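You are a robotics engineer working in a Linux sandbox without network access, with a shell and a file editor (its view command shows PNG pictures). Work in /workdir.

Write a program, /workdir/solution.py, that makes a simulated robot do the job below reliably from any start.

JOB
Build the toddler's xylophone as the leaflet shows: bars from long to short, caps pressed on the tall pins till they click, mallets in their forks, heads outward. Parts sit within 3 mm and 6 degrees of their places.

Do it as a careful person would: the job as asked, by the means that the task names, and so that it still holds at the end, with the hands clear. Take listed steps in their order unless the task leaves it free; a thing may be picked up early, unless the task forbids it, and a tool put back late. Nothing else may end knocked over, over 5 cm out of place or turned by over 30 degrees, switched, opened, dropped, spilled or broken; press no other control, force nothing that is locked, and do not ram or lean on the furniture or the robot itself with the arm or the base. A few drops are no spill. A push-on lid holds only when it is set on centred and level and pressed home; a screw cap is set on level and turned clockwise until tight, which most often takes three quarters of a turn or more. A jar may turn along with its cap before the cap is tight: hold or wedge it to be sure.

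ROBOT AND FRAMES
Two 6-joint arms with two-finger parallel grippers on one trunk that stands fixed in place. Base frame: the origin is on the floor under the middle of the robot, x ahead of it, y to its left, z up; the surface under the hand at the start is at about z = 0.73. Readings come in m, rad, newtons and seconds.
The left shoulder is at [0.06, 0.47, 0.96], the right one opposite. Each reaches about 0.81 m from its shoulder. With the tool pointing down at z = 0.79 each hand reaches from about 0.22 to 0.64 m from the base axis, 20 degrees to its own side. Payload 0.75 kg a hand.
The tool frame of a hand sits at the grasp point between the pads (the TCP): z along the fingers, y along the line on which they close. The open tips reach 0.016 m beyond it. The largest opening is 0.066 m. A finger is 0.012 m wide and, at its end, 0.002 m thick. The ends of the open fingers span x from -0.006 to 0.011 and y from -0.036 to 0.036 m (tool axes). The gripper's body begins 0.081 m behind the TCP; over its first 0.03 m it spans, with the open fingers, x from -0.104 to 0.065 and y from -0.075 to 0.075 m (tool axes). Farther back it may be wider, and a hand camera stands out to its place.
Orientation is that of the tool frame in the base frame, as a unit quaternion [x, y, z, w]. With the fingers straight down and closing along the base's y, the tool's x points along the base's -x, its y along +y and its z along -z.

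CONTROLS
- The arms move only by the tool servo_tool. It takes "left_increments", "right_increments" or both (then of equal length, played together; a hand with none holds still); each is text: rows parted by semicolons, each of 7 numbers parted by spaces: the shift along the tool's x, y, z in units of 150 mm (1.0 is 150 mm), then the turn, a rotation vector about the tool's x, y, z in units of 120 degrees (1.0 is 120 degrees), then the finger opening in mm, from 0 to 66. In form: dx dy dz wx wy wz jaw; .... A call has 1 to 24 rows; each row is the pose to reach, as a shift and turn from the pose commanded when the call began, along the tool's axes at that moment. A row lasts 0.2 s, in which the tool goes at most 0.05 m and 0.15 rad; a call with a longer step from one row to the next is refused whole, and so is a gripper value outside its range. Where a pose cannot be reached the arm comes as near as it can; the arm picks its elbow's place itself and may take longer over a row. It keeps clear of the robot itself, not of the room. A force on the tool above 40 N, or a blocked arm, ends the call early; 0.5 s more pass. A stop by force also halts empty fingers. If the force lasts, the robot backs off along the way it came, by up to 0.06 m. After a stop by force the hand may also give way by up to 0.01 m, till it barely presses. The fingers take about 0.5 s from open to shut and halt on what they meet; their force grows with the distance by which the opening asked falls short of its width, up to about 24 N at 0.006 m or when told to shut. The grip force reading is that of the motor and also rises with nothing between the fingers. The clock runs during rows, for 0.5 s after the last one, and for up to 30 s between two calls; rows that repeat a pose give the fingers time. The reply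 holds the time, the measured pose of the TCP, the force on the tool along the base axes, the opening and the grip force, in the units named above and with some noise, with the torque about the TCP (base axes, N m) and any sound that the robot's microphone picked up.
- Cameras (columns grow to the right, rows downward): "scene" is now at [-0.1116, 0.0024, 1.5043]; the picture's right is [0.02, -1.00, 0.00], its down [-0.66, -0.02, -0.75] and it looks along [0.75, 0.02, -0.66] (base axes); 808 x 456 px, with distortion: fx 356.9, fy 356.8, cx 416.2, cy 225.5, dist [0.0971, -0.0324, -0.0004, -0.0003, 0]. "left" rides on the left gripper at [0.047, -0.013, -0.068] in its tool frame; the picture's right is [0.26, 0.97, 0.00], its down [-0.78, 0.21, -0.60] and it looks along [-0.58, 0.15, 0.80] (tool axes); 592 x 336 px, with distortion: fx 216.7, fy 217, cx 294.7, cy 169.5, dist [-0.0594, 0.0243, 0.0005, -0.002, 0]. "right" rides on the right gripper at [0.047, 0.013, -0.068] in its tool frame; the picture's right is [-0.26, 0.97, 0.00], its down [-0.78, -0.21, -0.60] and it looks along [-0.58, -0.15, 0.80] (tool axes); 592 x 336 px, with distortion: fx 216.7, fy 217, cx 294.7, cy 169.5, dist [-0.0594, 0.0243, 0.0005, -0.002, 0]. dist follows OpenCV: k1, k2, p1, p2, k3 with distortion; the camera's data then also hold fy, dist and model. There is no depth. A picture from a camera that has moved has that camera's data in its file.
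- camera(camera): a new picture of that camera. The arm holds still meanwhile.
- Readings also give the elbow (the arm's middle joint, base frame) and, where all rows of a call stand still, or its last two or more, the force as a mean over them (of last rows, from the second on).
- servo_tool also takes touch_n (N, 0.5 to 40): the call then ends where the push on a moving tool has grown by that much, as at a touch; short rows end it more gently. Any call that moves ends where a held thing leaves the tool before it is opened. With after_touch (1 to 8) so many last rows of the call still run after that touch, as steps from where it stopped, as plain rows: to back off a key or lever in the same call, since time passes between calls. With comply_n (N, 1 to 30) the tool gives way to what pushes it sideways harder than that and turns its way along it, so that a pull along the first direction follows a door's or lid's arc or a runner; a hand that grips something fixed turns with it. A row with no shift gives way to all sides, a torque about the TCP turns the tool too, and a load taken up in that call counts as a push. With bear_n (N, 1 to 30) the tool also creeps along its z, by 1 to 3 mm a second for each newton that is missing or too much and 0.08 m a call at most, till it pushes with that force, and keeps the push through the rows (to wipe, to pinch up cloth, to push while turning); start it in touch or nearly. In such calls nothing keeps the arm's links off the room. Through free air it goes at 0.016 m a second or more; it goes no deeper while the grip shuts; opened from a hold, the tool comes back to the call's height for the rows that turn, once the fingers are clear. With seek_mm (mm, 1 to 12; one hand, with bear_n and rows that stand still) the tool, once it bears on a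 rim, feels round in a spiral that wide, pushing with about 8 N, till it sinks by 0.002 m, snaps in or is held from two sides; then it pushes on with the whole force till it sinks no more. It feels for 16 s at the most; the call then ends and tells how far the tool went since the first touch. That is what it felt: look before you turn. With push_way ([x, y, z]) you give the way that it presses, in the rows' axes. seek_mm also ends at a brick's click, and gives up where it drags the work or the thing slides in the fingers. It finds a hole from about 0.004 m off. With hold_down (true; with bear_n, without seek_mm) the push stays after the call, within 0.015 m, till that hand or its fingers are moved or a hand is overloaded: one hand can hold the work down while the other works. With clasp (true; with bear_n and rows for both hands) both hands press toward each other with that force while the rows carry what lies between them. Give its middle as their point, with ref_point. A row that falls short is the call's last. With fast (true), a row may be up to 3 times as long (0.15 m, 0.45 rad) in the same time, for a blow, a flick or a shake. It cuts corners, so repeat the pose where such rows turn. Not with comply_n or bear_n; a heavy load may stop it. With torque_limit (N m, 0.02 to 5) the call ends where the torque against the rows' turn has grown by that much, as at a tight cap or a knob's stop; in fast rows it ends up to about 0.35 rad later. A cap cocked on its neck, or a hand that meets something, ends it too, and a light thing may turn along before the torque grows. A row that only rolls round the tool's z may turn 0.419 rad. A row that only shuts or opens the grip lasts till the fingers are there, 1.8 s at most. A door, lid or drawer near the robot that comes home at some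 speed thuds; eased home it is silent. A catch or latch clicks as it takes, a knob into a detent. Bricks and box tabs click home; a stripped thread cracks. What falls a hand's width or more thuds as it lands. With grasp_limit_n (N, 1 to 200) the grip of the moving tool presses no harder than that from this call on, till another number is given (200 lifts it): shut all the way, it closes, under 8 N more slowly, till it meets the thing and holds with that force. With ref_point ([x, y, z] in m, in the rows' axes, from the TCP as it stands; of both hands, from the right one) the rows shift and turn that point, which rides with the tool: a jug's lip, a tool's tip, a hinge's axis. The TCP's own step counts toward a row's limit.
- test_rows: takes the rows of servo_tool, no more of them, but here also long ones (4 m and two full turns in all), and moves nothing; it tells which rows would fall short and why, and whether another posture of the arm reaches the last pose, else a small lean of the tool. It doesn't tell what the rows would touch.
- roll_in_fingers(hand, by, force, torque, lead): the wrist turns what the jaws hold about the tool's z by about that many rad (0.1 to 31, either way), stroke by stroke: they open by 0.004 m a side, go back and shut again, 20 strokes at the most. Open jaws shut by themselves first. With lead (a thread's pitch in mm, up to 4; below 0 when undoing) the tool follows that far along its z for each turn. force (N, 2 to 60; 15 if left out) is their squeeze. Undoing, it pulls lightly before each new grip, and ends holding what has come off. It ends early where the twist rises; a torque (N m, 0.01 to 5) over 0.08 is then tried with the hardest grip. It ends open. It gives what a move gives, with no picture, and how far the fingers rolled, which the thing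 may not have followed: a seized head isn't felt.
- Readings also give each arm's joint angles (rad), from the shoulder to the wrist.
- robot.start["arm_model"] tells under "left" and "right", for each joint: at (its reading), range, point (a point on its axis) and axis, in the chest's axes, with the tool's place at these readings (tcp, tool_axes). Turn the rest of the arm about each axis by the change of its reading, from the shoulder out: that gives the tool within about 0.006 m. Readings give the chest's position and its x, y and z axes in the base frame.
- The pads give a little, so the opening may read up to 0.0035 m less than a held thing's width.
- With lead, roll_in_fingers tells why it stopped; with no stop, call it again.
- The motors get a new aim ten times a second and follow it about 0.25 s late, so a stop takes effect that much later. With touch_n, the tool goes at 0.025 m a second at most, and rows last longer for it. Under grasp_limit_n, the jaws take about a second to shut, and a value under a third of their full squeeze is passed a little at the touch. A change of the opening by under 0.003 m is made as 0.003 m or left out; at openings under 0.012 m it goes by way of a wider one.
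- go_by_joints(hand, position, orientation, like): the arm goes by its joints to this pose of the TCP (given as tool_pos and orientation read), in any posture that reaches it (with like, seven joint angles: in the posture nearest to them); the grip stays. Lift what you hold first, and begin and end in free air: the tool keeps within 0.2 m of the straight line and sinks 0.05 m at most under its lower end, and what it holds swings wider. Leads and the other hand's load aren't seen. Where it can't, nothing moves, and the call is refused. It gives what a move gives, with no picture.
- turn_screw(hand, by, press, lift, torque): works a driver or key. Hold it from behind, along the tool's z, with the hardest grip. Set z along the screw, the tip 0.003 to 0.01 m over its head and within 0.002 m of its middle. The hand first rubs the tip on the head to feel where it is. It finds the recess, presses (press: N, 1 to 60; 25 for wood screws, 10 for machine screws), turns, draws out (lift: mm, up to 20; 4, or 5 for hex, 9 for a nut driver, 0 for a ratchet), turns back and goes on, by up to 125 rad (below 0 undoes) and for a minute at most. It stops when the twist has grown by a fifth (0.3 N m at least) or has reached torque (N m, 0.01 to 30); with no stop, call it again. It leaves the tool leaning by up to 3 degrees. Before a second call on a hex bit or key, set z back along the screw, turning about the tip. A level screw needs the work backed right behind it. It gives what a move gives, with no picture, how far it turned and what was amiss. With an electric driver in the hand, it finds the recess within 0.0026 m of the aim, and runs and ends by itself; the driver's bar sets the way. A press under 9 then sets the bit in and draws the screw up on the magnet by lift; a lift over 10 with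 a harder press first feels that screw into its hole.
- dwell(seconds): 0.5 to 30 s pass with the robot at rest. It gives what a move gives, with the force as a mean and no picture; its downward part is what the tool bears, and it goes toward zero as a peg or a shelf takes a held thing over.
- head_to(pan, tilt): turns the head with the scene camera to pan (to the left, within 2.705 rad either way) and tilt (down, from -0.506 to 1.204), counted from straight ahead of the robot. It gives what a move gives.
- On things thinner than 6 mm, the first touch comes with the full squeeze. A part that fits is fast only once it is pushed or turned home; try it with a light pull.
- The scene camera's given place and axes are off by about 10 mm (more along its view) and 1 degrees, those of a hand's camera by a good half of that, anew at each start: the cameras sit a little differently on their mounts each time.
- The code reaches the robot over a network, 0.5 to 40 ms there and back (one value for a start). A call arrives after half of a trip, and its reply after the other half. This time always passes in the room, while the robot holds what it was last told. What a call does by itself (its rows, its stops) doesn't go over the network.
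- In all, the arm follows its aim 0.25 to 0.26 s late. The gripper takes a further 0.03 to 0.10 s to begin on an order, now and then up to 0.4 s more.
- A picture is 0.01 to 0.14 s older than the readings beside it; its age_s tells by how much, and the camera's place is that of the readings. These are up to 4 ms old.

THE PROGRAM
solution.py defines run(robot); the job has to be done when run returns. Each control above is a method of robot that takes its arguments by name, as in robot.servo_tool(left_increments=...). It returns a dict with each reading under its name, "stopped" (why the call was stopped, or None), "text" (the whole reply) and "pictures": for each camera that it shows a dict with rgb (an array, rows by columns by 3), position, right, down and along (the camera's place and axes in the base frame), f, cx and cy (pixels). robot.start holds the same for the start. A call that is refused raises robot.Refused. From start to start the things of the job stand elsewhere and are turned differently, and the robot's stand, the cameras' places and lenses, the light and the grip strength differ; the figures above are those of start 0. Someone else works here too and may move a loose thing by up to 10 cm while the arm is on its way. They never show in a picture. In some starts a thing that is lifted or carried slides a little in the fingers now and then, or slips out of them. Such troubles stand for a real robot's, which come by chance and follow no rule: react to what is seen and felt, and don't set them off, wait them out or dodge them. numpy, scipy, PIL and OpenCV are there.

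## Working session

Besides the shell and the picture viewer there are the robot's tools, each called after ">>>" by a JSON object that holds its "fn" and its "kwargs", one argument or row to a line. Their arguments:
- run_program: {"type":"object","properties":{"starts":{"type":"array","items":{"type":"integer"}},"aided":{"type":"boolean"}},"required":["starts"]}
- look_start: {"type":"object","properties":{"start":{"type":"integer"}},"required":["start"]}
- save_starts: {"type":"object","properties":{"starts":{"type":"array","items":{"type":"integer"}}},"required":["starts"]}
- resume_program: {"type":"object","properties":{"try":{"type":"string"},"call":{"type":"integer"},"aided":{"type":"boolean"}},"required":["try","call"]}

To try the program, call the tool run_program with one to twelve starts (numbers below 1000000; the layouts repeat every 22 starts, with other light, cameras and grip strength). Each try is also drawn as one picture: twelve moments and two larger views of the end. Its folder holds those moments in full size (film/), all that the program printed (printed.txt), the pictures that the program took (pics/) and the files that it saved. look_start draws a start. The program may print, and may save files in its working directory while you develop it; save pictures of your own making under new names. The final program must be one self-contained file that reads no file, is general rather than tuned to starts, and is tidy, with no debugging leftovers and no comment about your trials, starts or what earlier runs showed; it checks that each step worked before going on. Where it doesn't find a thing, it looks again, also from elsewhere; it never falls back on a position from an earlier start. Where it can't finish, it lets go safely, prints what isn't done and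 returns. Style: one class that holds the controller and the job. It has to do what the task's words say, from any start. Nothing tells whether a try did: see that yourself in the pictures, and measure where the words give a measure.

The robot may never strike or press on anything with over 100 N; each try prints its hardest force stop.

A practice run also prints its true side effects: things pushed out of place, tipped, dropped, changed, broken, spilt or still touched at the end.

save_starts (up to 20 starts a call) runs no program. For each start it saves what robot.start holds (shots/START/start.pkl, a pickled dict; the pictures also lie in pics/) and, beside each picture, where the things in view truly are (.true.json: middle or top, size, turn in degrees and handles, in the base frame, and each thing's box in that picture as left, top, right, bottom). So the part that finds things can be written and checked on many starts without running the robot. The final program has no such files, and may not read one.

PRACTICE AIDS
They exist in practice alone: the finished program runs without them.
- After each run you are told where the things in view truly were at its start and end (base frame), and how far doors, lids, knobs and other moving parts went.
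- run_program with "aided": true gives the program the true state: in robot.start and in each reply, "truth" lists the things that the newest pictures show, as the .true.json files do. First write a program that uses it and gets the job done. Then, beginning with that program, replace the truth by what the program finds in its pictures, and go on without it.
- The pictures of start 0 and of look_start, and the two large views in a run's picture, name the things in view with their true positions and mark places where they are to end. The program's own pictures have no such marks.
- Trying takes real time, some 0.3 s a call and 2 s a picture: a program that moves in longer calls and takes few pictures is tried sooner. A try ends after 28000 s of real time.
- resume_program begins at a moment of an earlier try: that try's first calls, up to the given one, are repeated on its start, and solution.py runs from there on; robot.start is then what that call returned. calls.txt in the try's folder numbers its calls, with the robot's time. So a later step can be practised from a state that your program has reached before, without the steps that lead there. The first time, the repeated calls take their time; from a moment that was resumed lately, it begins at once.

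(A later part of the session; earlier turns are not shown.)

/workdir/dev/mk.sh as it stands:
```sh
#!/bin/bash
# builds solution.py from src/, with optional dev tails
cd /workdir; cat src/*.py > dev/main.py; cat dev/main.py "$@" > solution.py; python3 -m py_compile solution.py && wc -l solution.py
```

```bash
cd /workdir; cat runs/032_start79/o.txt | cut -c1-200 | head -250
```

```text
114 189   frame 114 0.91 461 [509.6 -33.4   0. ] corr [ 0.2  0.5 -0.2] sd [0.1 0.1 0.1]
116 194   frame 116 0.92 359 [509.6 -33.4   0. ] corr [0.1 0.1 0.1] sd [0.1 0.1 0.1]
118 197   frame 118 0.90 512 [509.5 -33.4   0. ] corr [ 0.3 -0.2 -0.5] sd [0.1 0.1 0.1]
121 202   frame 121 0.89 368 [509.3 -33.8   0. ] corr [ 0.3  0.2 -0. ] sd [0.  0.1 0.2]
124 211   frame 124 0.90 432 [509.3 -33.7   0. ] corr [0.2 0.  0.9] sd [0.1 0.1 0.1]
126 218   frame 126 0.91 489 [509.2 -33.6   0.1] corr [ 0.2  0.2 -1. ] sd [0.1 0.1 0.1]
128 224   frame 128 0.82 360 [509.2 -33.7   0.1] corr [-0.4 -0.   0.7] sd [0.1 0.1 0.1]
130 228   frame 130 0.91 320 [509.4 -33.9   0. ] corr [-0.3 -0.2  1.1] sd [0.1 0.2 0.2]
133 237   frame 133 0.88 85 [509.6 -34.3   0. ] corr [-0.1  0.7  0.3] sd [0.2 0.5 0.4]
136 244   frame 136 0.87 251 [509.5 -34.1   0. ] corr [ 0.4 -0.  -0.2] sd [0.1 0.1 0.2]
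136 244 found orange bar [516.1  90.5  55.7   0.5 125.3 126.7] 1.00 137
136 244 route orange bar left rest [280.  120.    4.2 -29.9 -51.8 111. ] cost 1.25 [514.5  90.4  75.3] az 2 tilt 11 xz 0.19 lee 0.26
138 248   check orange bar None
138 248 found orange bar [ 506.8   91.7   51.4    7.7  114.9 -133.8] 0.88 113
138 248 SETBACK the orange bar isn't as it was
138 248 route orange bar left rest [280.  120.    4.2 -45.2 -26.1  56. ] cost 2.08 [503.7  94.9  71.4] az -56 tilt 11 xz -0.11 lee 0.34
140 254   check orange bar [ 519.6   90.8   52.2    5.9  122.  -129.5] d [12.7 -0.9  0.8] 0.97 104
144 260   check orange bar [ 523.4   90.2   52.1    5.6  127.4 -124.8] d [ 3.8 -0.6 -0.1] 0.85 115
145 260   check orange bar [ 525.    90.    54.    -2.7 -129.8  124.5] d [ 5.4 -0.8  1.8] 0.89 122
152 274   check orange bar [ 525.1   89.6   53.1    3.2  129.2 -124.7] d [ 0.1 -0.4 -0.9] 0.98 46
159 289   check orange bar [ 526.    88.6   53.8    2.7  129.2 -125. ] d [ 0.9 -1.1  0.7] 0.95 76
161 293   gripped w 0.0 short -10.2 [18.5 -0.   2.8]
163 295 SETBACK the orange bar isn't in the grip
165 300   frame 165 0.90 462 [509.5 -34.1   0. ] corr [ 0.1 -0.9 -0. ] sd [0.1 0.1 0.1]
167 305   frame 167 0.89 493 [509.5 -34.1   0. ] corr [-0.  -0.8 -0.1] sd [0.1 0.1 0.1]
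167 305 found orange bar [513.3  94.3  39.8  -6.4  -0.4   1.1] 0.96 158
167 305 route orange bar left rest [ 280.     0.    -3.5   -0.    -0.  -105. ] cost 5.23 [443.5  94.2  50.6] az -10 tilt 31 xz 0.50 lee 0.28
169 311   check orange bar [513.   95.1  38.6  -5.8   1.    0.9] d [-0.3  0.8 -1.3] 0.95 76
173 317   check orange bar [512.9  95.9  38.1  -6.2   0.4   1.6] d [-0.   0.8 -0.4] 0.85 56
175 320   gripped w 23.0 short -2.7 [-2.7 -0.   1.3]
176 321 route orange bar left rest [ 280.   -60.    -3.5    0.    -0.  -120. ] cost 1.14 [315.7   1.8   5.2] az -120 tilt 30 xz 0.50 lee 0.35
179 330   held d [ 2.2  0.2 -3.1] [-1.9  1.9 -0.6] 0.94 60
185 338 route orange bar left final cost 0.14 [285.  -55.6   6.8] az -120 tilt 35 xz 0.57 lee 0.27
187 340   check orange bar [ 280.9  -59.4   -6.7    0.3   -0.  -120.8] d [-1.   1.4 -3.2] 0.93 153
191 346   check orange bar [ 281.2  -60.1   -6.7    1.    -0.1 -120.8] d [ 0.2 -0.7  0.1] 0.98 160
193 349   gripped w 23.0 short -0.1 [ 0.7 -0.   0.7]
194 351 route orange bar left final cost 0.09 [537.9  75.9  49.5] az 0 tilt 35 xz 0.57 lee 0.28
197 358   held d [ 1.  -0.7  0.2] [ 0.5 -0.2  0.4] 0.94 97
197 358   frame 197 0.83 287 [509.4 -33.8   0. ] corr [ 0.1 -0.5  0.6] sd [0.  0.1 0.1]
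204 372   held d [-0.1  0.   0. ] [ 0.1  0.2 -0. ] 0.96 100
204 372   frame 204 0.85 252 [509.4 -33.5   0. ] corr [-0.  -0.3  0.8] sd [0.1 0.1 0.1]
204 372   lined [ 0.3  0.1 25.7  0.3 -0.3 25.2] 0.4
206 375   held d [-0.  0.  0.] [ 0.1 -0.1  0. ] 0.93 96
206 375   frame 206 0.83 209 [509.4 -33.4  -0. ] corr [-0.  -0.   0.7] sd [0.  0.1 0.1]
206 375   lined [-0.8  0.1 10.7 -0.8 -0.3 10.4] 0.0
211 380   frame 211 0.85 298 [509.4 -33.5  -0. ] corr [0.1 0.  0.2] sd [0.  0.1 0.1]
211 380   verify orange bar [0.8 0.  0.  0.8 0.1 0.2] 0.99 141
211 380 DONE the orange bar
211 380 route yellow bar left rest [ 280.     0.    -3.5    0.     0.  -120. ] cost 1.70 [569.4 403.1  20.3] az -41 tilt 15 xz 0.26 lee 0.40
214 387   check yellow bar [573.1 402.2   6.4  -0.6  -0.6 137.9] d [ 1.9  0.6 -0.3] 0.94 137
217 391   check yellow bar [573.3 401.8   6.6  -0.5  -0.8 137.9] d [ 0.2 -0.4  0.2] 0.94 128
219 394   gripped w 23.0 short -0.4 [-0.2  0.   0.1]
220 395 route yellow bar left rest [ 280.     0.    -3.5    0.     0.  -120. ] cost 1.51 [281.3   2.2   9.9] az -120 tilt 15 xz 0.26 lee 0.40
222 399   held d [ 0.8 -0.6  0.6] [-0.2 -0.4 -0. ] 0.99 98
226 406 route yellow bar left final cost 0.40 [288.1  15.9   6.8] az -120 tilt 35 xz 0.57 lee 0.41
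228 408   check yellow bar [ 279.4    2.7   -6.2    0.3   -0.1 -119.9] d [-0.7  0.7 -2.7] 0.93 147
232 414   check yellow bar [ 279.5    2.2   -5.9    0.8   -0.3 -120. ] d [ 0.1 -0.5  0.3] 1.00 140
234 417   gripped w 23.0 short 0.4 [ 0.2 -0.  -0.4]
235 418 route yellow bar left final cost 0.18 [526.7  32.5  50.1] az -0 tilt 35 xz 0.57 lee 0.18
238 426   held d [ 0.4 -0.5  0.2] [-0.5  0.3 -0.6] 0.93 100
238 426   frame 238 0.77 278 [509.1 -33.2   0. ] corr [ 0.3 -0.3  0.1] sd [0.  0.1 0.1]
241 431   held d [ 0. -0. -0.] [-0.1  0.1 -0.1] 0.89 96
241 431   frame 241 0.79 273 [509.1 -33.3   0. ] corr [-0.1  0.1  0.5] sd [0.  0.1 0.1]
241 431   lined [-0.7  0.4 25.8 -0.7  0.3 25.7] 0.2
245 438   held d [-0.1 -0.  -0.1] [-0.1  0.2 -0.2] 0.88 95
245 438   frame 245 0.81 275 [509.1 -33.3   0. ] corr [-0.  -0.   0.7] sd [0.  0.1 0.1]
245 438   lined [ 0.   0.1 27.1  0.  -0.1 26.4] 0.6
248 442   held d [ 0.  -0.   0.1] [ 0.3 -0.1  0.3] 0.90 98
248 442   frame 248 0.67 189 [509. -33.   0.] corr [ 0.2 -0.6 -0.6] sd [0.  0.1 0.1]
248 442   lined [-0.8 -0.8  7.5 -0.8 -0.7  7.1] 0.0
252 446   frame 252 0.76 270 [509.  -32.8   0. ] corr [ 0.2 -0.5 -0.2] sd [0.  0.1 0.1]
252 446   verify yellow bar [0.7 1.1 0.9 0.7 0.4 0.6] 0.99 133
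252 446 DONE the yellow bar
252 446 REVIEW
254 448   frame 254 0.87 465 [509.1 -32.8   0. ] corr [-0.3  0.2 -0.2] sd [0.1 0.1 0.1]
254 448   verify red bar [0.5 0.5 0.6 0.5 0.6 1.2] 0.96 142
254 448   verify orange bar [0.6 0.7 0.3 0.6 0.8 0.6] 1.00 147
254 448   verify yellow bar [0.8 0.8 0.1 0.8 0.  0.3] 0.99 138
257 452   frame 257 0.94 479 [509.2 -32.9   0.1] corr [-0.2  0.3 -0.1] sd [0.1 0.1 0.1]
257 452 undone []
258 454 real 295 s, in calls 256 s
```

```bash
cd /workdir; cp -r src src_v33; dev/mk.sh dev/dev.py dev/x9.py; cat dev/x9.py; cat dev/dev.py
```

```text
2251 solution.py
def run(robot):
    s=Dev(robot)
    try: s.run()
    except ZeroDivisionError: pass
    except Exception: s.say('EXC',traceback.format_exc()); _print('EXC')
    finally: s.save(); _print('undone',sum(not p.done for p in s.places))


import pickle, time, os, traceback, sys
_print=print
def print(*a,**k):
    if k or not os.path.exists("o.txt") or os.getcwd()=="/tmp": _print(*a,**k)
np.set_printoptions(linewidth=200,suppress=True,precision=1)
def show(T): x=to_twist(T); return np.r_[x[:3]*1000,np.degrees(x[3:])]
def pose_text(T):
    z=T[:3,2]; return '%s az %.0f tilt %.0f xz %.2f'%(T[:3,3]*1000,np.degrees(np.arctan2(z[1],z[0])),np.degrees(np.arccos(-z[2])),T[2,0])
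def draw(v,outs,k=2,boxes=()):
    im=cv2.resize(np.uint8(np.clip(v.image[:,:,::-1],0,255)),None,fx=k,fy=k,interpolation=cv2.INTER_CUBIC)
    c,_=cv2.findContours(cv2.resize(v.free,None,fx=k,fy=k,interpolation=0),cv2.RETR_LIST,cv2.CHAIN_APPROX_NONE); cv2.drawContours(im,c,-1,(255,0,255),1)
    for o,T in outs:
        r,p,n=traced(v,o,T,boxes)
        for u in p[in_sight(v,p)]: cv2.circle(im,tuple(np.int32(np.round(((u+.5)*k-.5)*16))),16,(0,255,0),-1,cv2.LINE_AA,4)
    return im
class Dev(XylophoneBuilder):
    def __init__(s,r):
        s.log=[]; s.out=open('o.txt','w'); s.n=0; s.t0=time.time(); os.makedirs('d',exist_ok=True); super().__init__(r)
    def say(s,*a): print(s.n,'%.0f'%s.reading['clock'],*a,file=s.out); s.out.flush()
    def call(s,c,**k):
        t=time.time(); r=super().call(c,**k); s.n+=1
        s.log.append((c,k,{a:b for a,b in r.items() if a!='pictures'},{h:s.command[h].copy() for h in HANDS},time.time()-t))
        if r.get('stopped') or 'out of reach' in r['text']: s.say('STOPPED',c,r['stopped'],[x for x in r['text'].split('\n') if 'reach' in x])
        for key in r:
            if not(key.startswith(('left','right','chest','head')) or key.startswith('stop') or key in('text','clock','pictures','taken','truth')): s.say('KEY',key,r[key])
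        return r
    def look(s,h):
        v=super().look(h); v.n=s.n; v.truth=getattr(s,'truth',None); return v
    def pic(s,tag,v,outs,boxes=()):
        cv2.imwrite('d/%03d_%s.jpg'%(v.n,tag),draw(v,outs,2,boxes))
    def note(s,what,*a):
        if what=='frame':
            v,f=a; s.say('  frame',v.n,'%.2f %d'%(f.share,f.count),s.state[30:]*[1e3,1e3,57.3],'corr',(apply(s.correction[v.hand],v.T[:3,3]-.1*EZ)-v.T[:3,3]+.1*EZ)*1000,'sd',np.sqrt(np.diag(f.covariance))[:3]*1000)
            if s.parts[0].seat is not None or any(s.held.values()): s.pic('frame',v,[(partial(frame_outline,[p.part for p in s.places if p.done]),s.frame())],s.blockers())
        elif what=='found': p,f=a; s.say('found',p.name,show(f.T),'%.2f %d'%(f.share,f.count))
        elif what=='route' and a[1] is None: s.say('no route')
        elif what=='route': p,r,T=a; s.say('route',p.name,r.hand,'final' if r.final else 'rest '+str(show(r.T)),'cost %.2f'%r.cost,pose_text(T),'lee %.2f'%leeway(s.joints_for(r.hand,T)))
        elif what=='check':
            v,p,f,b=a; s.say('  check',p.name,f and '%s d %s %.2f %d'%(show(f.T),(f.T-b)[:3,3]*1000,f.share,f.count)); s.pic('check',v,[(p.outline,f.T if f else b)])
        elif what=='gripped': h,p,short,off=a; s.say('  gripped w %.1f short %.1f'%(s.reading[h+'_grip_width']*1000,short*1000),off*1000)
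        elif what=='held': v,p,f=a; s.say('  held d',(f.T-p.in_hand)[:3,3]*1000,np.degrees(Rotation.from_matrix(f.T[:3,:3]@p.in_hand[:3,:3].T).as_rotvec()),'%.2f %d'%(f.share,f.count)); s.pic('held',v,[(p.outline,f.T)])
        elif what=='shove': p,h,T,w,e=a; s.say('SHOVE',p.name,h,show(p.T),pose_text(T),'way',w*1000,'end',show(e))
        elif what=='lined': s.say('  lined',(a[0]*1000).ravel(),'%.1f'%np.degrees(a[1]))
        elif what=='verify': v,p,f,m=a; s.say('  verify',p.name,(m*1000).ravel(),'%.2f %d'%(f.share,f.count)); s.pic('verify',v,[(p.outline,f.T)])
        else: s.say(what,*a)
    def snapshot(s,name):
        d={k:v for k,v in vars(s).items() if k not in('robot','out','log','reading','t0')}; K=('outline','grips','costs'); o=[[getattr(p,k) for k in K] for p in s.parts]
        for p in s.parts: p.outline=p.grips=p.costs=None
        os.makedirs('s',exist_ok=True); pickle.dump(d,open('s/%s_%d.pkl'%(name,s.n),'wb'))
        for p,f in zip(s.parts,o): p.outline,p.grips,p.costs=f
    def fill(s,place):
        s.snapshot('fill'); super().fill(place); s.say('DONE' if place.done else 'FAILED',place.name)
        s.fails=getattr(s,'fails',0)+(not place.done)
        if s.fails>=getattr(s,'most',2): raise ZeroDivisionError
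    def recover(s):
        s.say('SETBACK',sys.exc_info()[1] if isinstance(sys.exc_info()[1],Setback) else 'EXC '+traceback.format_exc()); super().recover(); s.snapshot('setback')
    def review(s): s.say('REVIEW'); super().review(); s.say('undone',[p.name for p in s.places if p.part and not p.done])
    def restore(s,path):
        d=pickle.load(open(path,'rb')); fresh=s.parts; vars(s).update(d)
        for p,f in zip(s.parts,fresh):
            for k,v in vars(f).items():
                if k in('tumbles','outline','grips','costs','symmetries','rests','marks','boxes') or not hasattr(p,k): setattr(p,k,v)
        for p,f in zip(s.places,new_places()):
            for k,v in vars(f).items():
                if k=='seat' or not hasattr(p,k): setattr(p,k,v)
    def save(s): pickle.dump(s.log,open('log.pkl','wb')); s.say('real %.0f s, in calls %.0f s'%(time.time()-s.t0,sum(l[4] for l in s.log)))
```

>>> {"fn": "run_program", "kwargs": {
  "starts": [93,94,95,96,97,98,99,100,101,102,103,104]
}}

```text
start 93: the program ran to its end; ended at 1101 s after 664 calls; force stops 0; side effects: none; picture: runs/033_start93/film.png
truly, at the start (base frame, m): xylophone frame middle [0.521, -0.035, 0.766], turned -90.0 degrees; red tone bar middle [0.531, -0.504, 0.742], turned 100.0 degrees; orange tone bar middle [0.595, 0.2, 0.744], turned -93.0 degrees; yellow tone bar middle [0.535, 0.378, 0.744], turned -97.0 degrees; green tone bar middle [0.694, -0.352, 0.744], turned 120.0 degrees; teal tone bar middle [0.595, -0.27, 0.744], turned -88.0 degrees; blue tone bar middle [0.698, 0.353, 0.744], turned -169.0 degrees; purple tone bar middle [0.555, -0.442, 0.744], turned 96.0 degrees; pink tone bar middle [0.595, 0.256, 0.744], turned -91.0 degrees; xylophone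 mallet middle [0.676, 0.062, 0.755], turned 90.0 degrees; xylophone mallet middle [0.675, -0.133, 0.755], turned -90.0 degrees; pin cap middle [0.404, 0.341, 0.746], turned 84.0 degrees; pin cap middle [0.399, -0.422, 0.746], turned 65.0 degrees; pin cap middle [0.388, 0.088, 0.746], turned -60.0 degrees; pin cap middle [0.5, -0.249, 0.746], turned -1.0 degrees; pin cap middle [0.438, 0.325, 0.746], turned 4.0 degrees
truly, at the end (base frame, m): xylophone frame middle [0.521, -0.035, 0.766], turned -90.0 degrees; red tone bar middle [0.551, 0.119, 0.778], turned 90.0 degrees; orange tone bar middle [0.55, 0.074, 0.778], turned -91.0 degrees; yellow tone bar middle [0.549, 0.03, 0.778], turned 89.0 degrees; green tone bar middle [0.551, -0.014, 0.778], turned 90.0 degrees; teal tone bar middle [0.551, -0.058, 0.778], turned -90.0 degrees; blue tone bar middle [0.551, -0.102, 0.778], turned -90.0 degrees; purple tone bar middle [0.55, -0.145, 0.778], turned -90.0 degrees; pink tone bar middle [0.551, -0.189, 0.778], turned -90.0 degrees; xylophone mallet middle [0.442, 0.061, 0.769], turned 90.0 degrees; xylophone mallet middle [0.441, -0.134, 0.769], turned -90.0 degrees; pin cap middle [0.594, 0.118, 0.792], turned -25.0 degrees; pin cap middle [0.581, -0.19, 0.792], turned 156.0 degrees; pin cap middle [0.589, 0.03, 0.792], turned -135.0 degrees; pin cap middle [0.586, -0.058, 0.792], turned -16.0 degrees; pin cap middle [0.592, 0.074, 0.792], turned -100.0 degrees
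undone 0

start 94: the program ran to its end; ended at 1011 s after 619 calls; force stops 0; side effects: none; picture: runs/033_start94/film.png
truly, at the start (base frame, m): xylophone frame middle [0.521, -0.035, 0.766], turned -90.0 degrees; red tone bar middle [0.595, -0.326, 0.744], turned -88.0 degrees; orange tone bar middle [0.595, 0.2, 0.744], turned -93.0 degrees; yellow tone bar middle [0.676, 0.369, 0.744], turned 76.0 degrees; green tone bar middle [0.477, -0.461, 0.744], turned 20.0 degrees; teal tone bar middle [0.595, -0.27, 0.744], turned -88.0 degrees; blue tone bar middle [0.385, 0.304, 0.744], turned 72.0 degrees; purple tone bar middle [0.599, -0.419, 0.744], turned -95.0 degrees; pink tone bar middle [0.366, 0.228, 0.743], turned -106.0 degrees; xylophone mallet middle [0.676, 0.062, 0.755], turned 90.0 degrees; xylophone mallet middle [0.675, -0.133, 0.755], turned -90.0 degrees; pin cap middle [0.471, 0.342, 0.746], turned 56.0 degrees; pin cap middle [0.441, -0.244, 0.746], turned 164.0 degrees; pin cap middle [0.526, 0.331, 0.746], turned 84.0 degrees; pin cap middle [0.625, -0.525, 0.737], turned -107.0 degrees; pin cap middle [0.462, 0.388, 0.746], turned 111.0 degrees
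truly, at the end (base frame, m): xylophone frame middle [0.521, -0.036, 0.766], turned -90.0 degrees; red tone bar middle [0.55, 0.118, 0.778], turned -90.0 degrees; orange tone bar middle [0.549, 0.074, 0.778], turned -90.0 degrees; yellow tone bar middle [0.549, 0.03, 0.778], turned 90.0 degrees; green tone bar middle [0.55, -0.014, 0.778], turned 90.0 degrees; teal tone bar middle [0.551, -0.058, 0.778], turned -90.0 degrees; blue tone bar middle [0.551, -0.102, 0.778], turned -90.0 degrees; purple tone bar middle [0.55, -0.146, 0.778], turned -90.0 degrees; pink tone bar middle [0.55, -0.19, 0.778], turned 88.0 degrees; xylophone mallet middle [0.442, 0.064, 0.769], turned 90.0 degrees; xylophone mallet middle [0.442, -0.134, 0.769], turned -90.0 degrees; pin cap middle [0.589, 0.03, 0.792], turned -80.0 degrees; pin cap middle [0.586, -0.058, 0.792], turned 76.0 degrees; pin cap middle [0.588, -0.014, 0.792], turned 25.0 degrees; pin cap middle [0.581, -0.19, 0.792], turned 149.0 degrees; pin cap middle [0.592, 0.074, 0.792], turned -26.0 degrees
undone 0

start 95: the program ran to its end; ended at 1006 s after 599 calls; force stops 0; side effects: none; picture: runs/033_start95/film.png
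truly, at the start (base frame, m): xylophone frame middle [0.521, -0.035, 0.766], turned -90.0 degrees; red tone bar middle [0.381, -0.406, 0.744], turned -146.0 degrees; orange tone bar middle [0.572, 0.292, 0.744], turned -75.0 degrees; yellow tone bar middle [0.652, 0.41, 0.744], turned 73.0 degrees; green tone bar middle [0.631, -0.328, 0.744], turned 14.0 degrees; teal tone bar middle [0.729, -0.335, 0.743], turned -21.0 degrees; blue tone bar middle [0.735, 0.288, 0.743], turned 56.0 degrees; purple tone bar middle [0.64, -0.502, 0.744], turned 9.0 degrees; pink tone bar middle [0.423, 0.332, 0.744], turned 132.0 degrees; xylophone mallet middle [0.676, 0.062, 0.755], turned 90.0 degrees; xylophone mallet middle [0.675, -0.133, 0.755], turned -90.0 degrees; pin cap middle [0.369, 0.078, 0.737], turned 18.0 degrees; pin cap middle [0.513, -0.329, 0.746], turned 60.0 degrees; pin cap middle [0.506, 0.416, 0.746], turned -116.0 degrees; pin cap middle [0.431, -0.311, 0.746], turned 0.0 degrees; pin cap middle [0.537, 0.203, 0.746], turned -81.0 degrees
truly, at the end (base frame, m): xylophone frame middle [0.521, -0.035, 0.766], turned -90.0 degrees; red tone bar middle [0.55, 0.119, 0.778], turned 90.0 degrees; orange tone bar middle [0.55, 0.074, 0.778], turned -90.0 degrees; yellow tone bar middle [0.549, 0.03, 0.778], turned 90.0 degrees; green tone bar middle [0.55, -0.014, 0.778], turned 90.0 degrees; teal tone bar middle [0.549, -0.058, 0.778], turned -90.0 degrees; blue tone bar middle [0.55, -0.102, 0.778], turned 90.0 degrees; purple tone bar middle [0.55, -0.146, 0.778], turned 90.0 degrees; pink tone bar middle [0.55, -0.189, 0.778], turned -90.0 degrees; xylophone mallet middle [0.441, 0.063, 0.769], turned 90.0 degrees; xylophone mallet middle [0.442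, -0.133, 0.769], turned -90.0 degrees; pin cap middle [0.588, -0.013, 0.792], turned 157.0 degrees; pin cap middle [0.582, -0.145, 0.792], turned 120.0 degrees; pin cap middle [0.594, 0.119, 0.792], turned 64.0 degrees; pin cap middle [0.584, -0.101, 0.792], turned -58.0 degrees; pin cap middle [0.589, 0.031, 0.792], turned -43.0 degrees
undone 0

start 96: the program ran to its end; ended at 1017 s after 613 calls; force stops 0; side effects: none; picture: runs/033_start96/film.png
truly, at the start (base frame, m): xylophone frame middle [0.521, -0.035, 0.766], turned -90.0 degrees; red tone bar middle [0.652, -0.388, 0.744], turned -99.0 degrees; orange tone bar middle [0.595, 0.2, 0.744], turned -93.0 degrees; yellow tone bar middle [0.422, 0.343, 0.744], turned -7.0 degrees; green tone bar middle [0.372, -0.304, 0.742], turned 11.0 degrees; teal tone bar middle [0.57, -0.255, 0.744], turned -82.0 degrees; blue tone bar middle [0.562, 0.412, 0.744], turned -33.0 degrees; purple tone bar middle [0.589, -0.506, 0.743], turned -133.0 degrees; pink tone bar middle [0.595, 0.256, 0.744], turned -91.0 degrees; xylophone mallet middle [0.676, 0.063, 0.755], turned 90.0 degrees; xylophone mallet middle [0.676, -0.133, 0.755], turned -90.0 degrees; pin cap middle [0.681, 0.388, 0.746], turned 81.0 degrees; pin cap middle [0.494, -0.398, 0.746], turned -94.0 degrees; pin cap middle [0.696, 0.209, 0.746], turned 37.0 degrees; pin cap middle [0.462, -0.355, 0.746], turned 145.0 degrees; pin cap middle [0.674, 0.35, 0.746], turned -61.0 degrees
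truly, at the end (base frame, m): xylophone frame middle [0.522, -0.035, 0.766], turned -90.0 degrees; red tone bar middle [0.55, 0.12, 0.778], turned -90.0 degrees; orange tone bar middle [0.551, 0.075, 0.778], turned -90.0 degrees; yellow tone bar middle [0.55, 0.031, 0.778], turned -90.0 degrees; green tone bar middle [0.55, -0.014, 0.778], turned -90.0 degrees; teal tone bar middle [0.551, -0.057, 0.778], turned -90.0 degrees; blue tone bar middle [0.551, -0.101, 0.778], turned 90.0 degrees; purple tone bar middle [0.551, -0.146, 0.778], turned -90.0 degrees; pink tone bar middle [0.551, -0.189, 0.778], turned -90.0 degrees; xylophone mallet middle [0.442, 0.063, 0.769], turned 90.0 degrees; xylophone mallet middle [0.442, -0.133, 0.769], turned -90.0 degrees; pin cap middle [0.595, 0.119, 0.792], turned 72.0 degrees; pin cap middle [0.583, -0.145, 0.792], turned 14.0 degrees; pin cap middle [0.589, -0.013, 0.792], turned 51.0 degrees; pin cap middle [0.585, -0.101, 0.792], turned 86.0 degrees; pin cap middle [0.592, 0.075, 0.792], turned -134.0 degrees
undone 0

start 97: the program ran to its end; ended at 1095 s after 656 calls; force stops 0; side effects: none; picture: runs/033_start97/film.png
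truly, at the start (base frame, m): xylophone frame middle [0.521, 0.015, 0.766], turned -90.0 degrees; red tone bar middle [0.445, -0.366, 0.744], turned 136.0 degrees; orange tone bar middle [0.595, 0.25, 0.744], turned -93.0 degrees; yellow tone bar middle [0.672, 0.446, 0.744], turned 68.0 degrees; green tone bar middle [0.595, -0.332, 0.744], turned -91.0 degrees; teal tone bar middle [0.595, -0.22, 0.744], turned -88.0 degrees; blue tone bar middle [0.427, 0.357, 0.744], turned -3.0 degrees; purple tone bar middle [0.602, -0.412, 0.744], turned -107.0 degrees; pink tone bar middle [0.542, 0.348, 0.744], turned 38.0 degrees; xylophone mallet middle [0.676, 0.112, 0.755], turned 90.0 degrees; xylophone mallet middle [0.676, -0.083, 0.755], turned -90.0 degrees; pin cap middle [0.386, 0.271, 0.746], turned -8.0 degrees; pin cap middle [0.706, -0.23, 0.746], turned 170.0 degrees; pin cap middle [0.68, 0.341, 0.746], turned 0.0 degrees; pin cap middle [0.697, -0.265, 0.746], turned -98.0 degrees; pin cap middle [0.575, 0.462, 0.746], turned 30.0 degrees
truly, at the end (base frame, m): xylophone frame middle [0.52, 0.015, 0.766], turned -90.0 degrees; red tone bar middle [0.55, 0.168, 0.778], turned -90.0 degrees; orange tone bar middle [0.549, 0.125, 0.778], turned -90.0 degrees; yellow tone bar middle [0.55, 0.08, 0.778], turned 90.0 degrees; green tone bar middle [0.549, 0.037, 0.778], turned -90.0 degrees; teal tone bar middle [0.55, -0.006, 0.778], turned -91.0 degrees; blue tone bar middle [0.549, -0.052, 0.778], turned 89.0 degrees; purple tone bar middle [0.549, -0.096, 0.778], turned -90.0 degrees; pink tone bar middle [0.55, -0.139, 0.778], turned 90.0 degrees; xylophone mallet middle [0.441, 0.113, 0.769], turned 90.0 degrees; xylophone mallet middle [0.442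, -0.082, 0.769], turned -90.0 degrees; pin cap middle [0.587, 0.037, 0.792], turned -94.0 degrees; pin cap middle [0.583, -0.051, 0.792], turned -132.0 degrees; pin cap middle [0.588, 0.081, 0.792], turned -14.0 degrees; pin cap middle [0.581, -0.095, 0.792], turned -125.0 degrees; pin cap middle [0.593, 0.169, 0.792], turned -61.0 degrees
undone 0

start 98: the program ran to its end; ended at 1450 s after 831 calls; force stops 1, the hardest at 40 N; side effects: none; picture: runs/033_start98/film.png
truly, at the start (base frame, m): xylophone frame middle [0.521, -0.035, 0.766], turned -90.0 degrees; red tone bar middle [0.595, -0.326, 0.744], turned -88.0 degrees; orange tone bar middle [0.381, 0.247, 0.744], turned 8.0 degrees; yellow tone bar middle [0.62, 0.382, 0.744], turned -69.0 degrees; green tone bar middle [0.373, -0.244, 0.742], turned 9.0 degrees; teal tone bar middle [0.414, -0.391, 0.744], turned 55.0 degrees; blue tone bar middle [0.595, 0.256, 0.744], turned 101.0 degrees; purple tone bar middle [0.546, -0.509, 0.741], turned 80.0 degrees; pink tone bar middle [0.49, 0.402, 0.744], turned -179.0 degrees; xylophone mallet middle [0.676, 0.062, 0.755], turned 90.0 degrees; xylophone mallet middle [0.675, -0.133, 0.755], turned -90.0 degrees; pin cap middle [0.369, 0.149, 0.737], turned -96.0 degrees; pin cap middle [0.707, -0.29, 0.746], turned 35.0 degrees; pin cap middle [0.382, 0.101, 0.746], turned 94.0 degrees; pin cap middle [0.496, -0.402, 0.746], turned -169.0 degrees; pin cap middle [0.734, 0.253, 0.737], turned -72.0 degrees
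truly, at the end (base frame, m): xylophone frame middle [0.515, -0.032, 0.766], turned -88.0 degrees; red tone bar middle [0.537, 0.122, 0.778], turned -88.0 degrees; orange tone bar middle [0.539, 0.078, 0.778], turned 92.0 degrees; yellow tone bar middle [0.54, 0.034, 0.778], turned -88.0 degrees; green tone bar middle [0.543, -0.009, 0.778], turned -87.0 degrees; teal tone bar middle [0.544, -0.054, 0.778], turned -88.0 degrees; blue tone bar middle [0.547, -0.097, 0.778], turned 92.0 degrees; purple tone bar middle [0.549, -0.141, 0.778], turned 93.0 degrees; pink tone bar middle [0.549, -0.186, 0.778], turned 92.0 degrees; xylophone mallet middle [0.431, 0.061, 0.769], turned 92.0 degrees; xylophone mallet middle [0.439, -0.134, 0.769], turned -88.0 degrees; pin cap middle [0.58, 0.037, 0.792], turned -165.0 degrees; pin cap middle [0.58, -0.051, 0.792], turned 72.0 degrees; pin cap middle [0.58, -0.007, 0.792], turned 85.0 degrees; pin cap middle [0.58, -0.139, 0.792], turned 18.0 degrees; pin cap middle [0.58, 0.081, 0.792], turned -67.0 degrees
undone 0

start 99: the program ran to its end; ended at 1259 s after 727 calls; force stops 0; side effects: none; picture: runs/033_start99/film.png
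truly, at the start (base frame, m): xylophone frame middle [0.521, 0.015, 0.766], turned -90.0 degrees; red tone bar middle [0.595, -0.276, 0.744], turned -88.0 degrees; orange tone bar middle [0.595, 0.25, 0.744], turned -93.0 degrees; yellow tone bar middle [0.563, 0.448, 0.744], turned -90.0 degrees; green tone bar middle [0.593, -0.44, 0.744], turned -89.0 degrees; teal tone bar middle [0.595, -0.22, 0.744], turned -88.0 degrees; blue tone bar middle [0.595, 0.362, 0.744], turned -93.0 degrees; purple tone bar middle [0.451, -0.383, 0.744], turned 45.0 degrees; pink tone bar middle [0.595, 0.306, 0.744], turned -91.0 degrees; xylophone mallet middle [0.676, 0.112, 0.755], turned 90.0 degrees; xylophone mallet middle [0.676, -0.083, 0.755], turned -90.0 degrees; pin cap middle [0.444, 0.334, 0.746], turned 162.0 degrees; pin cap middle [0.338, -0.369, 0.738], turned 114.0 degrees; pin cap middle [0.471, 0.403, 0.746], turned 7.0 degrees; pin cap middle [0.562, -0.392, 0.746], turned -19.0 degrees; pin cap middle [0.468, 0.285, 0.746], turned 81.0 degrees
truly, at the end (base frame, m): xylophone frame middle [0.52, 0.014, 0.766], turned -90.0 degrees; red tone bar middle [0.549, 0.168, 0.778], turned -90.0 degrees; orange tone bar middle [0.549, 0.125, 0.778], turned -90.0 degrees; yellow tone bar middle [0.548, 0.08, 0.778], turned 89.0 degrees; green tone bar middle [0.548, 0.037, 0.778], turned 90.0 degrees; teal tone bar middle [0.55, -0.009, 0.778], turned -90.0 degrees; blue tone bar middle [0.549, -0.052, 0.778], turned -90.0 degrees; purple tone bar middle [0.55, -0.096, 0.778], turned 90.0 degrees; pink tone bar middle [0.549, -0.14, 0.778], turned -91.0 degrees; xylophone mallet middle [0.442, 0.112, 0.769], turned 89.0 degrees; xylophone mallet middle [0.441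, -0.083, 0.769], turned -91.0 degrees; pin cap middle [0.591, 0.124, 0.792], turned -74.0 degrees; pin cap middle [0.583, -0.052, 0.792], turned 58.0 degrees; pin cap middle [0.594, 0.168, 0.792], turned 146.0 degrees; pin cap middle [0.58, -0.14, 0.792], turned -80.0 degrees; pin cap middle [0.589, 0.08, 0.792], turned 156.0 degrees
undone 0

start 100: the program ran to its end; ended at 1070 s after 653 calls; force stops 0; side effects: none; picture: runs/033_start100/film.png
truly, at the start (base frame, m): xylophone frame middle [0.521, -0.035, 0.766], turned -90.0 degrees; red tone bar middle [0.595, -0.326, 0.744], turned -88.0 degrees; orange tone bar middle [0.595, 0.2, 0.744], turned -93.0 degrees; yellow tone bar middle [0.539, 0.374, 0.744], turned 178.0 degrees; green tone bar middle [0.441, -0.434, 0.744], turned -174.0 degrees; teal tone bar middle [0.595, -0.27, 0.744], turned -88.0 degrees; blue tone bar middle [0.711, 0.319, 0.744], turned 17.0 degrees; purple tone bar middle [0.561, -0.496, 0.744], turned -171.0 degrees; pink tone bar middle [0.618, 0.291, 0.744], turned -12.0 degrees; xylophone mallet middle [0.676, 0.063, 0.755], turned 90.0 degrees; xylophone mallet middle [0.676, -0.133, 0.755], turned -90.0 degrees; pin cap middle [0.347, 0.031, 0.737], turned 55.0 degrees; pin cap middle [0.709, -0.362, 0.746], turned 4.0 degrees; pin cap middle [0.49, 0.214, 0.746], turned -155.0 degrees; pin cap middle [0.626, -0.479, 0.746], turned -161.0 degrees; pin cap middle [0.389, 0.0, 0.746], turned 91.0 degrees
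truly, at the end (base frame, m): xylophone frame middle [0.521, -0.035, 0.766], turned -90.0 degrees; red tone bar middle [0.55, 0.118, 0.778], turned -90.0 degrees; orange tone bar middle [0.549, 0.074, 0.778], turned -90.0 degrees; yellow tone bar middle [0.55, 0.031, 0.778], turned 90.0 degrees; green tone bar middle [0.549, -0.014, 0.778], turned 90.0 degrees; teal tone bar middle [0.549, -0.058, 0.778], turned -91.0 degrees; blue tone bar middle [0.549, -0.102, 0.778], turned -90.0 degrees; purple tone bar middle [0.55, -0.146, 0.778], turned -90.0 degrees; pink tone bar middle [0.55, -0.19, 0.778], turned 90.0 degrees; xylophone mallet middle [0.442, 0.062, 0.769], turned 90.0 degrees; xylophone mallet middle [0.441, -0.133, 0.769], turned -90.0 degrees; pin cap middle [0.589, 0.031, 0.792], turned -17.0 degrees; pin cap middle [0.582, -0.145, 0.792], turned 9.0 degrees; pin cap middle [0.591, 0.075, 0.792], turned -65.0 degrees; pin cap middle [0.581, -0.189, 0.792], turned 138.0 degrees; pin cap middle [0.588, -0.013, 0.792], turned 102.0 degrees
undone 0

start 101: the program ran to its end; ended at 956 s after 588 calls; force stops 0; side effects: none; picture: runs/033_start101/film.png
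truly, at the start (base frame, m): xylophone frame middle [0.521, -0.035, 0.766], turned -90.0 degrees; red tone bar middle [0.401, -0.393, 0.744], turned -93.0 degrees; orange tone bar middle [0.679, 0.211, 0.744], turned -90.0 degrees; yellow tone bar middle [0.58, 0.401, 0.744], turned -132.0 degrees; green tone bar middle [0.595, -0.382, 0.744], turned -91.0 degrees; teal tone bar middle [0.566, -0.27, 0.744], turned -100.0 degrees; blue tone bar middle [0.441, 0.379, 0.744], turned 105.0 degrees; purple tone bar middle [0.595, -0.512, 0.735], turned -90.0 degrees; pink tone bar middle [0.595, 0.256, 0.744], turned -91.0 degrees; xylophone mallet middle [0.676, 0.062, 0.755], turned 90.0 degrees; xylophone mallet middle [0.675, -0.133, 0.755], turned -90.0 degrees; pin cap middle [0.369, 0.167, 0.737], turned -55.0 degrees; pin cap middle [0.418, -0.351, 0.746], turned -47.0 degrees; pin cap middle [0.665, 0.403, 0.746], turned 32.0 degrees; pin cap middle [0.368, -0.274, 0.737], turned 32.0 degrees; pin cap middle [0.401, 0.005, 0.746], turned -31.0 degrees
truly, at the end (base frame, m): xylophone frame middle [0.521, -0.035, 0.766], turned -90.0 degrees; red tone bar middle [0.549, 0.118, 0.778], turned 90.0 degrees; orange tone bar middle [0.549, 0.074, 0.778], turned -90.0 degrees; yellow tone bar middle [0.549, 0.03, 0.778], turned -90.0 degrees; green tone bar middle [0.55, -0.014, 0.778], turned -90.0 degrees; teal tone bar middle [0.55, -0.058, 0.778], turned -91.0 degrees; blue tone bar middle [0.551, -0.102, 0.778], turned -90.0 degrees; purple tone bar middle [0.551, -0.146, 0.778], turned 89.0 degrees; pink tone bar middle [0.55, -0.19, 0.778], turned -90.0 degrees; xylophone mallet middle [0.441, 0.062, 0.769], turned 90.0 degrees; xylophone mallet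 middle [0.442, -0.134, 0.769], turned -90.0 degrees; pin cap middle [0.591, 0.075, 0.792], turned -69.0 degrees; pin cap middle [0.582, -0.145, 0.792], turned -3.0 degrees; pin cap middle [0.594, 0.119, 0.792], turned 16.0 degrees; pin cap middle [0.586, -0.057, 0.792], turned -89.0 degrees; pin cap middle [0.588, -0.013, 0.792], turned 1.0 degrees
undone 0

start 102: the program ran to its end; ended at 1385 s after 795 calls; force stops 0; side effects: none; picture: runs/033_start102/film.png
truly, at the start (base frame, m): xylophone frame middle [0.521, -0.035, 0.766], turned -90.0 degrees; red tone bar middle [0.439, -0.448, 0.744], turned -23.0 degrees; orange tone bar middle [0.496, 0.24, 0.744], turned -173.0 degrees; yellow tone bar middle [0.366, 0.187, 0.742], turned 153.0 degrees; green tone bar middle [0.564, -0.379, 0.744], turned 174.0 degrees; teal tone bar middle [0.595, -0.27, 0.744], turned -88.0 degrees; blue tone bar middle [0.592, 0.226, 0.744], turned -148.0 degrees; purple tone bar middle [0.672, -0.469, 0.744], turned -179.0 degrees; pink tone bar middle [0.742, 0.254, 0.735], turned -175.0 degrees; xylophone mallet middle [0.676, 0.062, 0.755], turned 90.0 degrees; xylophone mallet middle [0.675, -0.133, 0.755], turned -90.0 degrees; pin cap middle [0.469, 0.376, 0.746], turned 60.0 degrees; pin cap middle [0.469, -0.304, 0.746], turned -57.0 degrees; pin cap middle [0.697, 0.352, 0.746], turned 169.0 degrees; pin cap middle [0.52, -0.31, 0.746], turned -37.0 degrees; pin cap middle [0.431, 0.293, 0.746], turned 158.0 degrees
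truly, at the end (base frame, m): xylophone frame middle [0.52, -0.035, 0.766], turned -90.0 degrees; red tone bar middle [0.547, 0.12, 0.778], turned -90.0 degrees; orange tone bar middle [0.549, 0.075, 0.778], turned -91.0 degrees; yellow tone bar middle [0.548, 0.031, 0.778], turned -90.0 degrees; green tone bar middle [0.549, -0.014, 0.778], turned 90.0 degrees; teal tone bar middle [0.548, -0.058, 0.778], turned -90.0 degrees; blue tone bar middle [0.549, -0.101, 0.778], turned -90.0 degrees; purple tone bar middle [0.55, -0.146, 0.778], turned -90.0 degrees; pink tone bar middle [0.549, -0.19, 0.778], turned -90.0 degrees; xylophone mallet middle [0.44, 0.064, 0.769], turned 90.0 degrees; xylophone mallet middle [0.44, -0.133, 0.769], turned -90.0 degrees; pin cap middle [0.593, 0.119, 0.792], turned -21.0 degrees; pin cap middle [0.583, -0.101, 0.792], turned 0.0 degrees; pin cap middle [0.59, 0.075, 0.792], turned -175.0 degrees; pin cap middle [0.581, -0.145, 0.792], turned -167.0 degrees; pin cap middle [0.588, 0.031, 0.792], turned -54.0 degrees
undone 0

start 103: the program ran to its end; ended at 1325 s after 786 calls; force stops 0; side effects: none; picture: runs/033_start103/film.png
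truly, at the start (base frame, m): xylophone frame middle [0.521, 0.015, 0.766], turned -90.0 degrees; red tone bar middle [0.595, -0.276, 0.744], turned -88.0 degrees; orange tone bar middle [0.595, 0.25, 0.744], turned -93.0 degrees; yellow tone bar middle [0.648, 0.445, 0.744], turned 57.0 degrees; green tone bar middle [0.595, -0.332, 0.744], turned -91.0 degrees; teal tone bar middle [0.595, -0.22, 0.744], turned -88.0 degrees; blue tone bar middle [0.729, 0.351, 0.743], turned -94.0 degrees; purple tone bar middle [0.517, -0.444, 0.744], turned -88.0 degrees; pink tone bar middle [0.517, 0.382, 0.744], turned 25.0 degrees; xylophone mallet middle [0.676, 0.112, 0.755], turned 90.0 degrees; xylophone mallet middle [0.676, -0.083, 0.755], turned -90.0 degrees; pin cap middle [0.683, 0.289, 0.746], turned 61.0 degrees; pin cap middle [0.604, -0.472, 0.737], turned 59.0 degrees; pin cap middle [0.719, -0.269, 0.746], turned -12.0 degrees; pin cap middle [0.384, 0.091, 0.746], turned -73.0 degrees; pin cap middle [0.364, -0.265, 0.738], turned 106.0 degrees
truly, at the end (base frame, m): xylophone frame middle [0.521, 0.014, 0.766], turned -90.0 degrees; red tone bar middle [0.551, 0.168, 0.778], turned -90.0 degrees; orange tone bar middle [0.55, 0.123, 0.778], turned -90.0 degrees; yellow tone bar middle [0.55, 0.08, 0.778], turned 90.0 degrees; green tone bar middle [0.549, 0.036, 0.778], turned 90.0 degrees; teal tone bar middle [0.549, -0.008, 0.778], turned -90.0 degrees; blue tone bar middle [0.55, -0.052, 0.778], turned 90.0 degrees; purple tone bar middle [0.55, -0.096, 0.778], turned -90.0 degrees; pink tone bar middle [0.55, -0.14, 0.778], turned 90.0 degrees; xylophone mallet middle [0.442, 0.113, 0.769], turned 90.0 degrees; xylophone mallet middle [0.442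, -0.084, 0.769], turned -90.0 degrees; pin cap middle [0.591, 0.124, 0.792], turned 110.0 degrees; pin cap middle [0.581, -0.14, 0.792], turned 1.0 degrees; pin cap middle [0.589, 0.08, 0.792], turned 158.0 degrees; pin cap middle [0.583, -0.052, 0.792], turned 18.0 degrees; pin cap middle [0.588, 0.036, 0.792], turned -133.0 degrees
undone 0

start 104: the program ran to its end; ended at 648 s after 385 calls; force stops 0; side effects: none; picture: runs/033_start104/film.png
truly, at the start (base frame, m): xylophone frame middle [0.521, 0.015, 0.766], turned -90.0 degrees; red tone bar middle [0.478, -0.386, 0.744], turned 178.0 degrees; orange tone bar middle [0.595, 0.25, 0.744], turned -93.0 degrees; yellow tone bar middle [0.6, 0.462, 0.744], turned -167.0 degrees; green tone bar middle [0.679, -0.378, 0.744], turned -99.0 degrees; teal tone bar middle [0.551, -0.275, 0.744], turned 11.0 degrees; blue tone bar middle [0.678, 0.407, 0.744], turned -173.0 degrees; purple tone bar middle [0.539, -0.428, 0.744], turned -177.0 degrees; pink tone bar middle [0.454, 0.444, 0.744], turned -112.0 degrees; xylophone mallet middle [0.676, 0.112, 0.755], turned 90.0 degrees; xylophone mallet middle [0.676, -0.083, 0.755], turned -90.0 degrees; pin cap middle [0.588, 0.294, 0.746], turned 60.0 degrees; pin cap middle [0.383, -0.275, 0.746], turned 159.0 degrees; pin cap middle [0.366, 0.05, 0.737], turned 159.0 degrees; pin cap middle [0.367, -0.198, 0.737], turned -167.0 degrees; pin cap middle [0.682, 0.307, 0.746], turned 1.0 degrees
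truly, at the end (base frame, m): xylophone frame middle [0.521, 0.015, 0.766], turned -90.0 degrees; red tone bar middle [0.203, 0.072, 0.735], turned 179.0 degrees; orange tone bar middle [0.551, 0.124, 0.778], turned -90.0 degrees; yellow tone bar middle [0.55, 0.08, 0.778], turned 90.0 degrees; green tone bar middle [0.55, 0.036, 0.778], turned -90.0 degrees; teal tone bar middle [0.55, -0.008, 0.778], turned -90.0 degrees; blue tone bar middle [0.551, -0.051, 0.778], turned -91.0 degrees; purple tone bar middle [0.551, -0.096, 0.778], turned -90.0 degrees; pink tone bar middle [0.55, -0.139, 0.778], turned 90.0 degrees; xylophone mallet middle [0.676, 0.112, 0.755], turned 90.0 degrees; xylophone mallet middle [0.676, -0.083, 0.755], turned -90.0 degrees; pin cap middle [0.588, 0.294, 0.746], turned 60.0 degrees; pin cap middle [0.383, -0.275, 0.746], turned 159.0 degrees; pin cap middle [0.366, 0.05, 0.737], turned 159.0 degrees; pin cap middle [0.367, -0.198, 0.737], turned -167.0 degrees; pin cap middle [0.682, 0.307, 0.746], turned 1.0 degrees
undone 11
```

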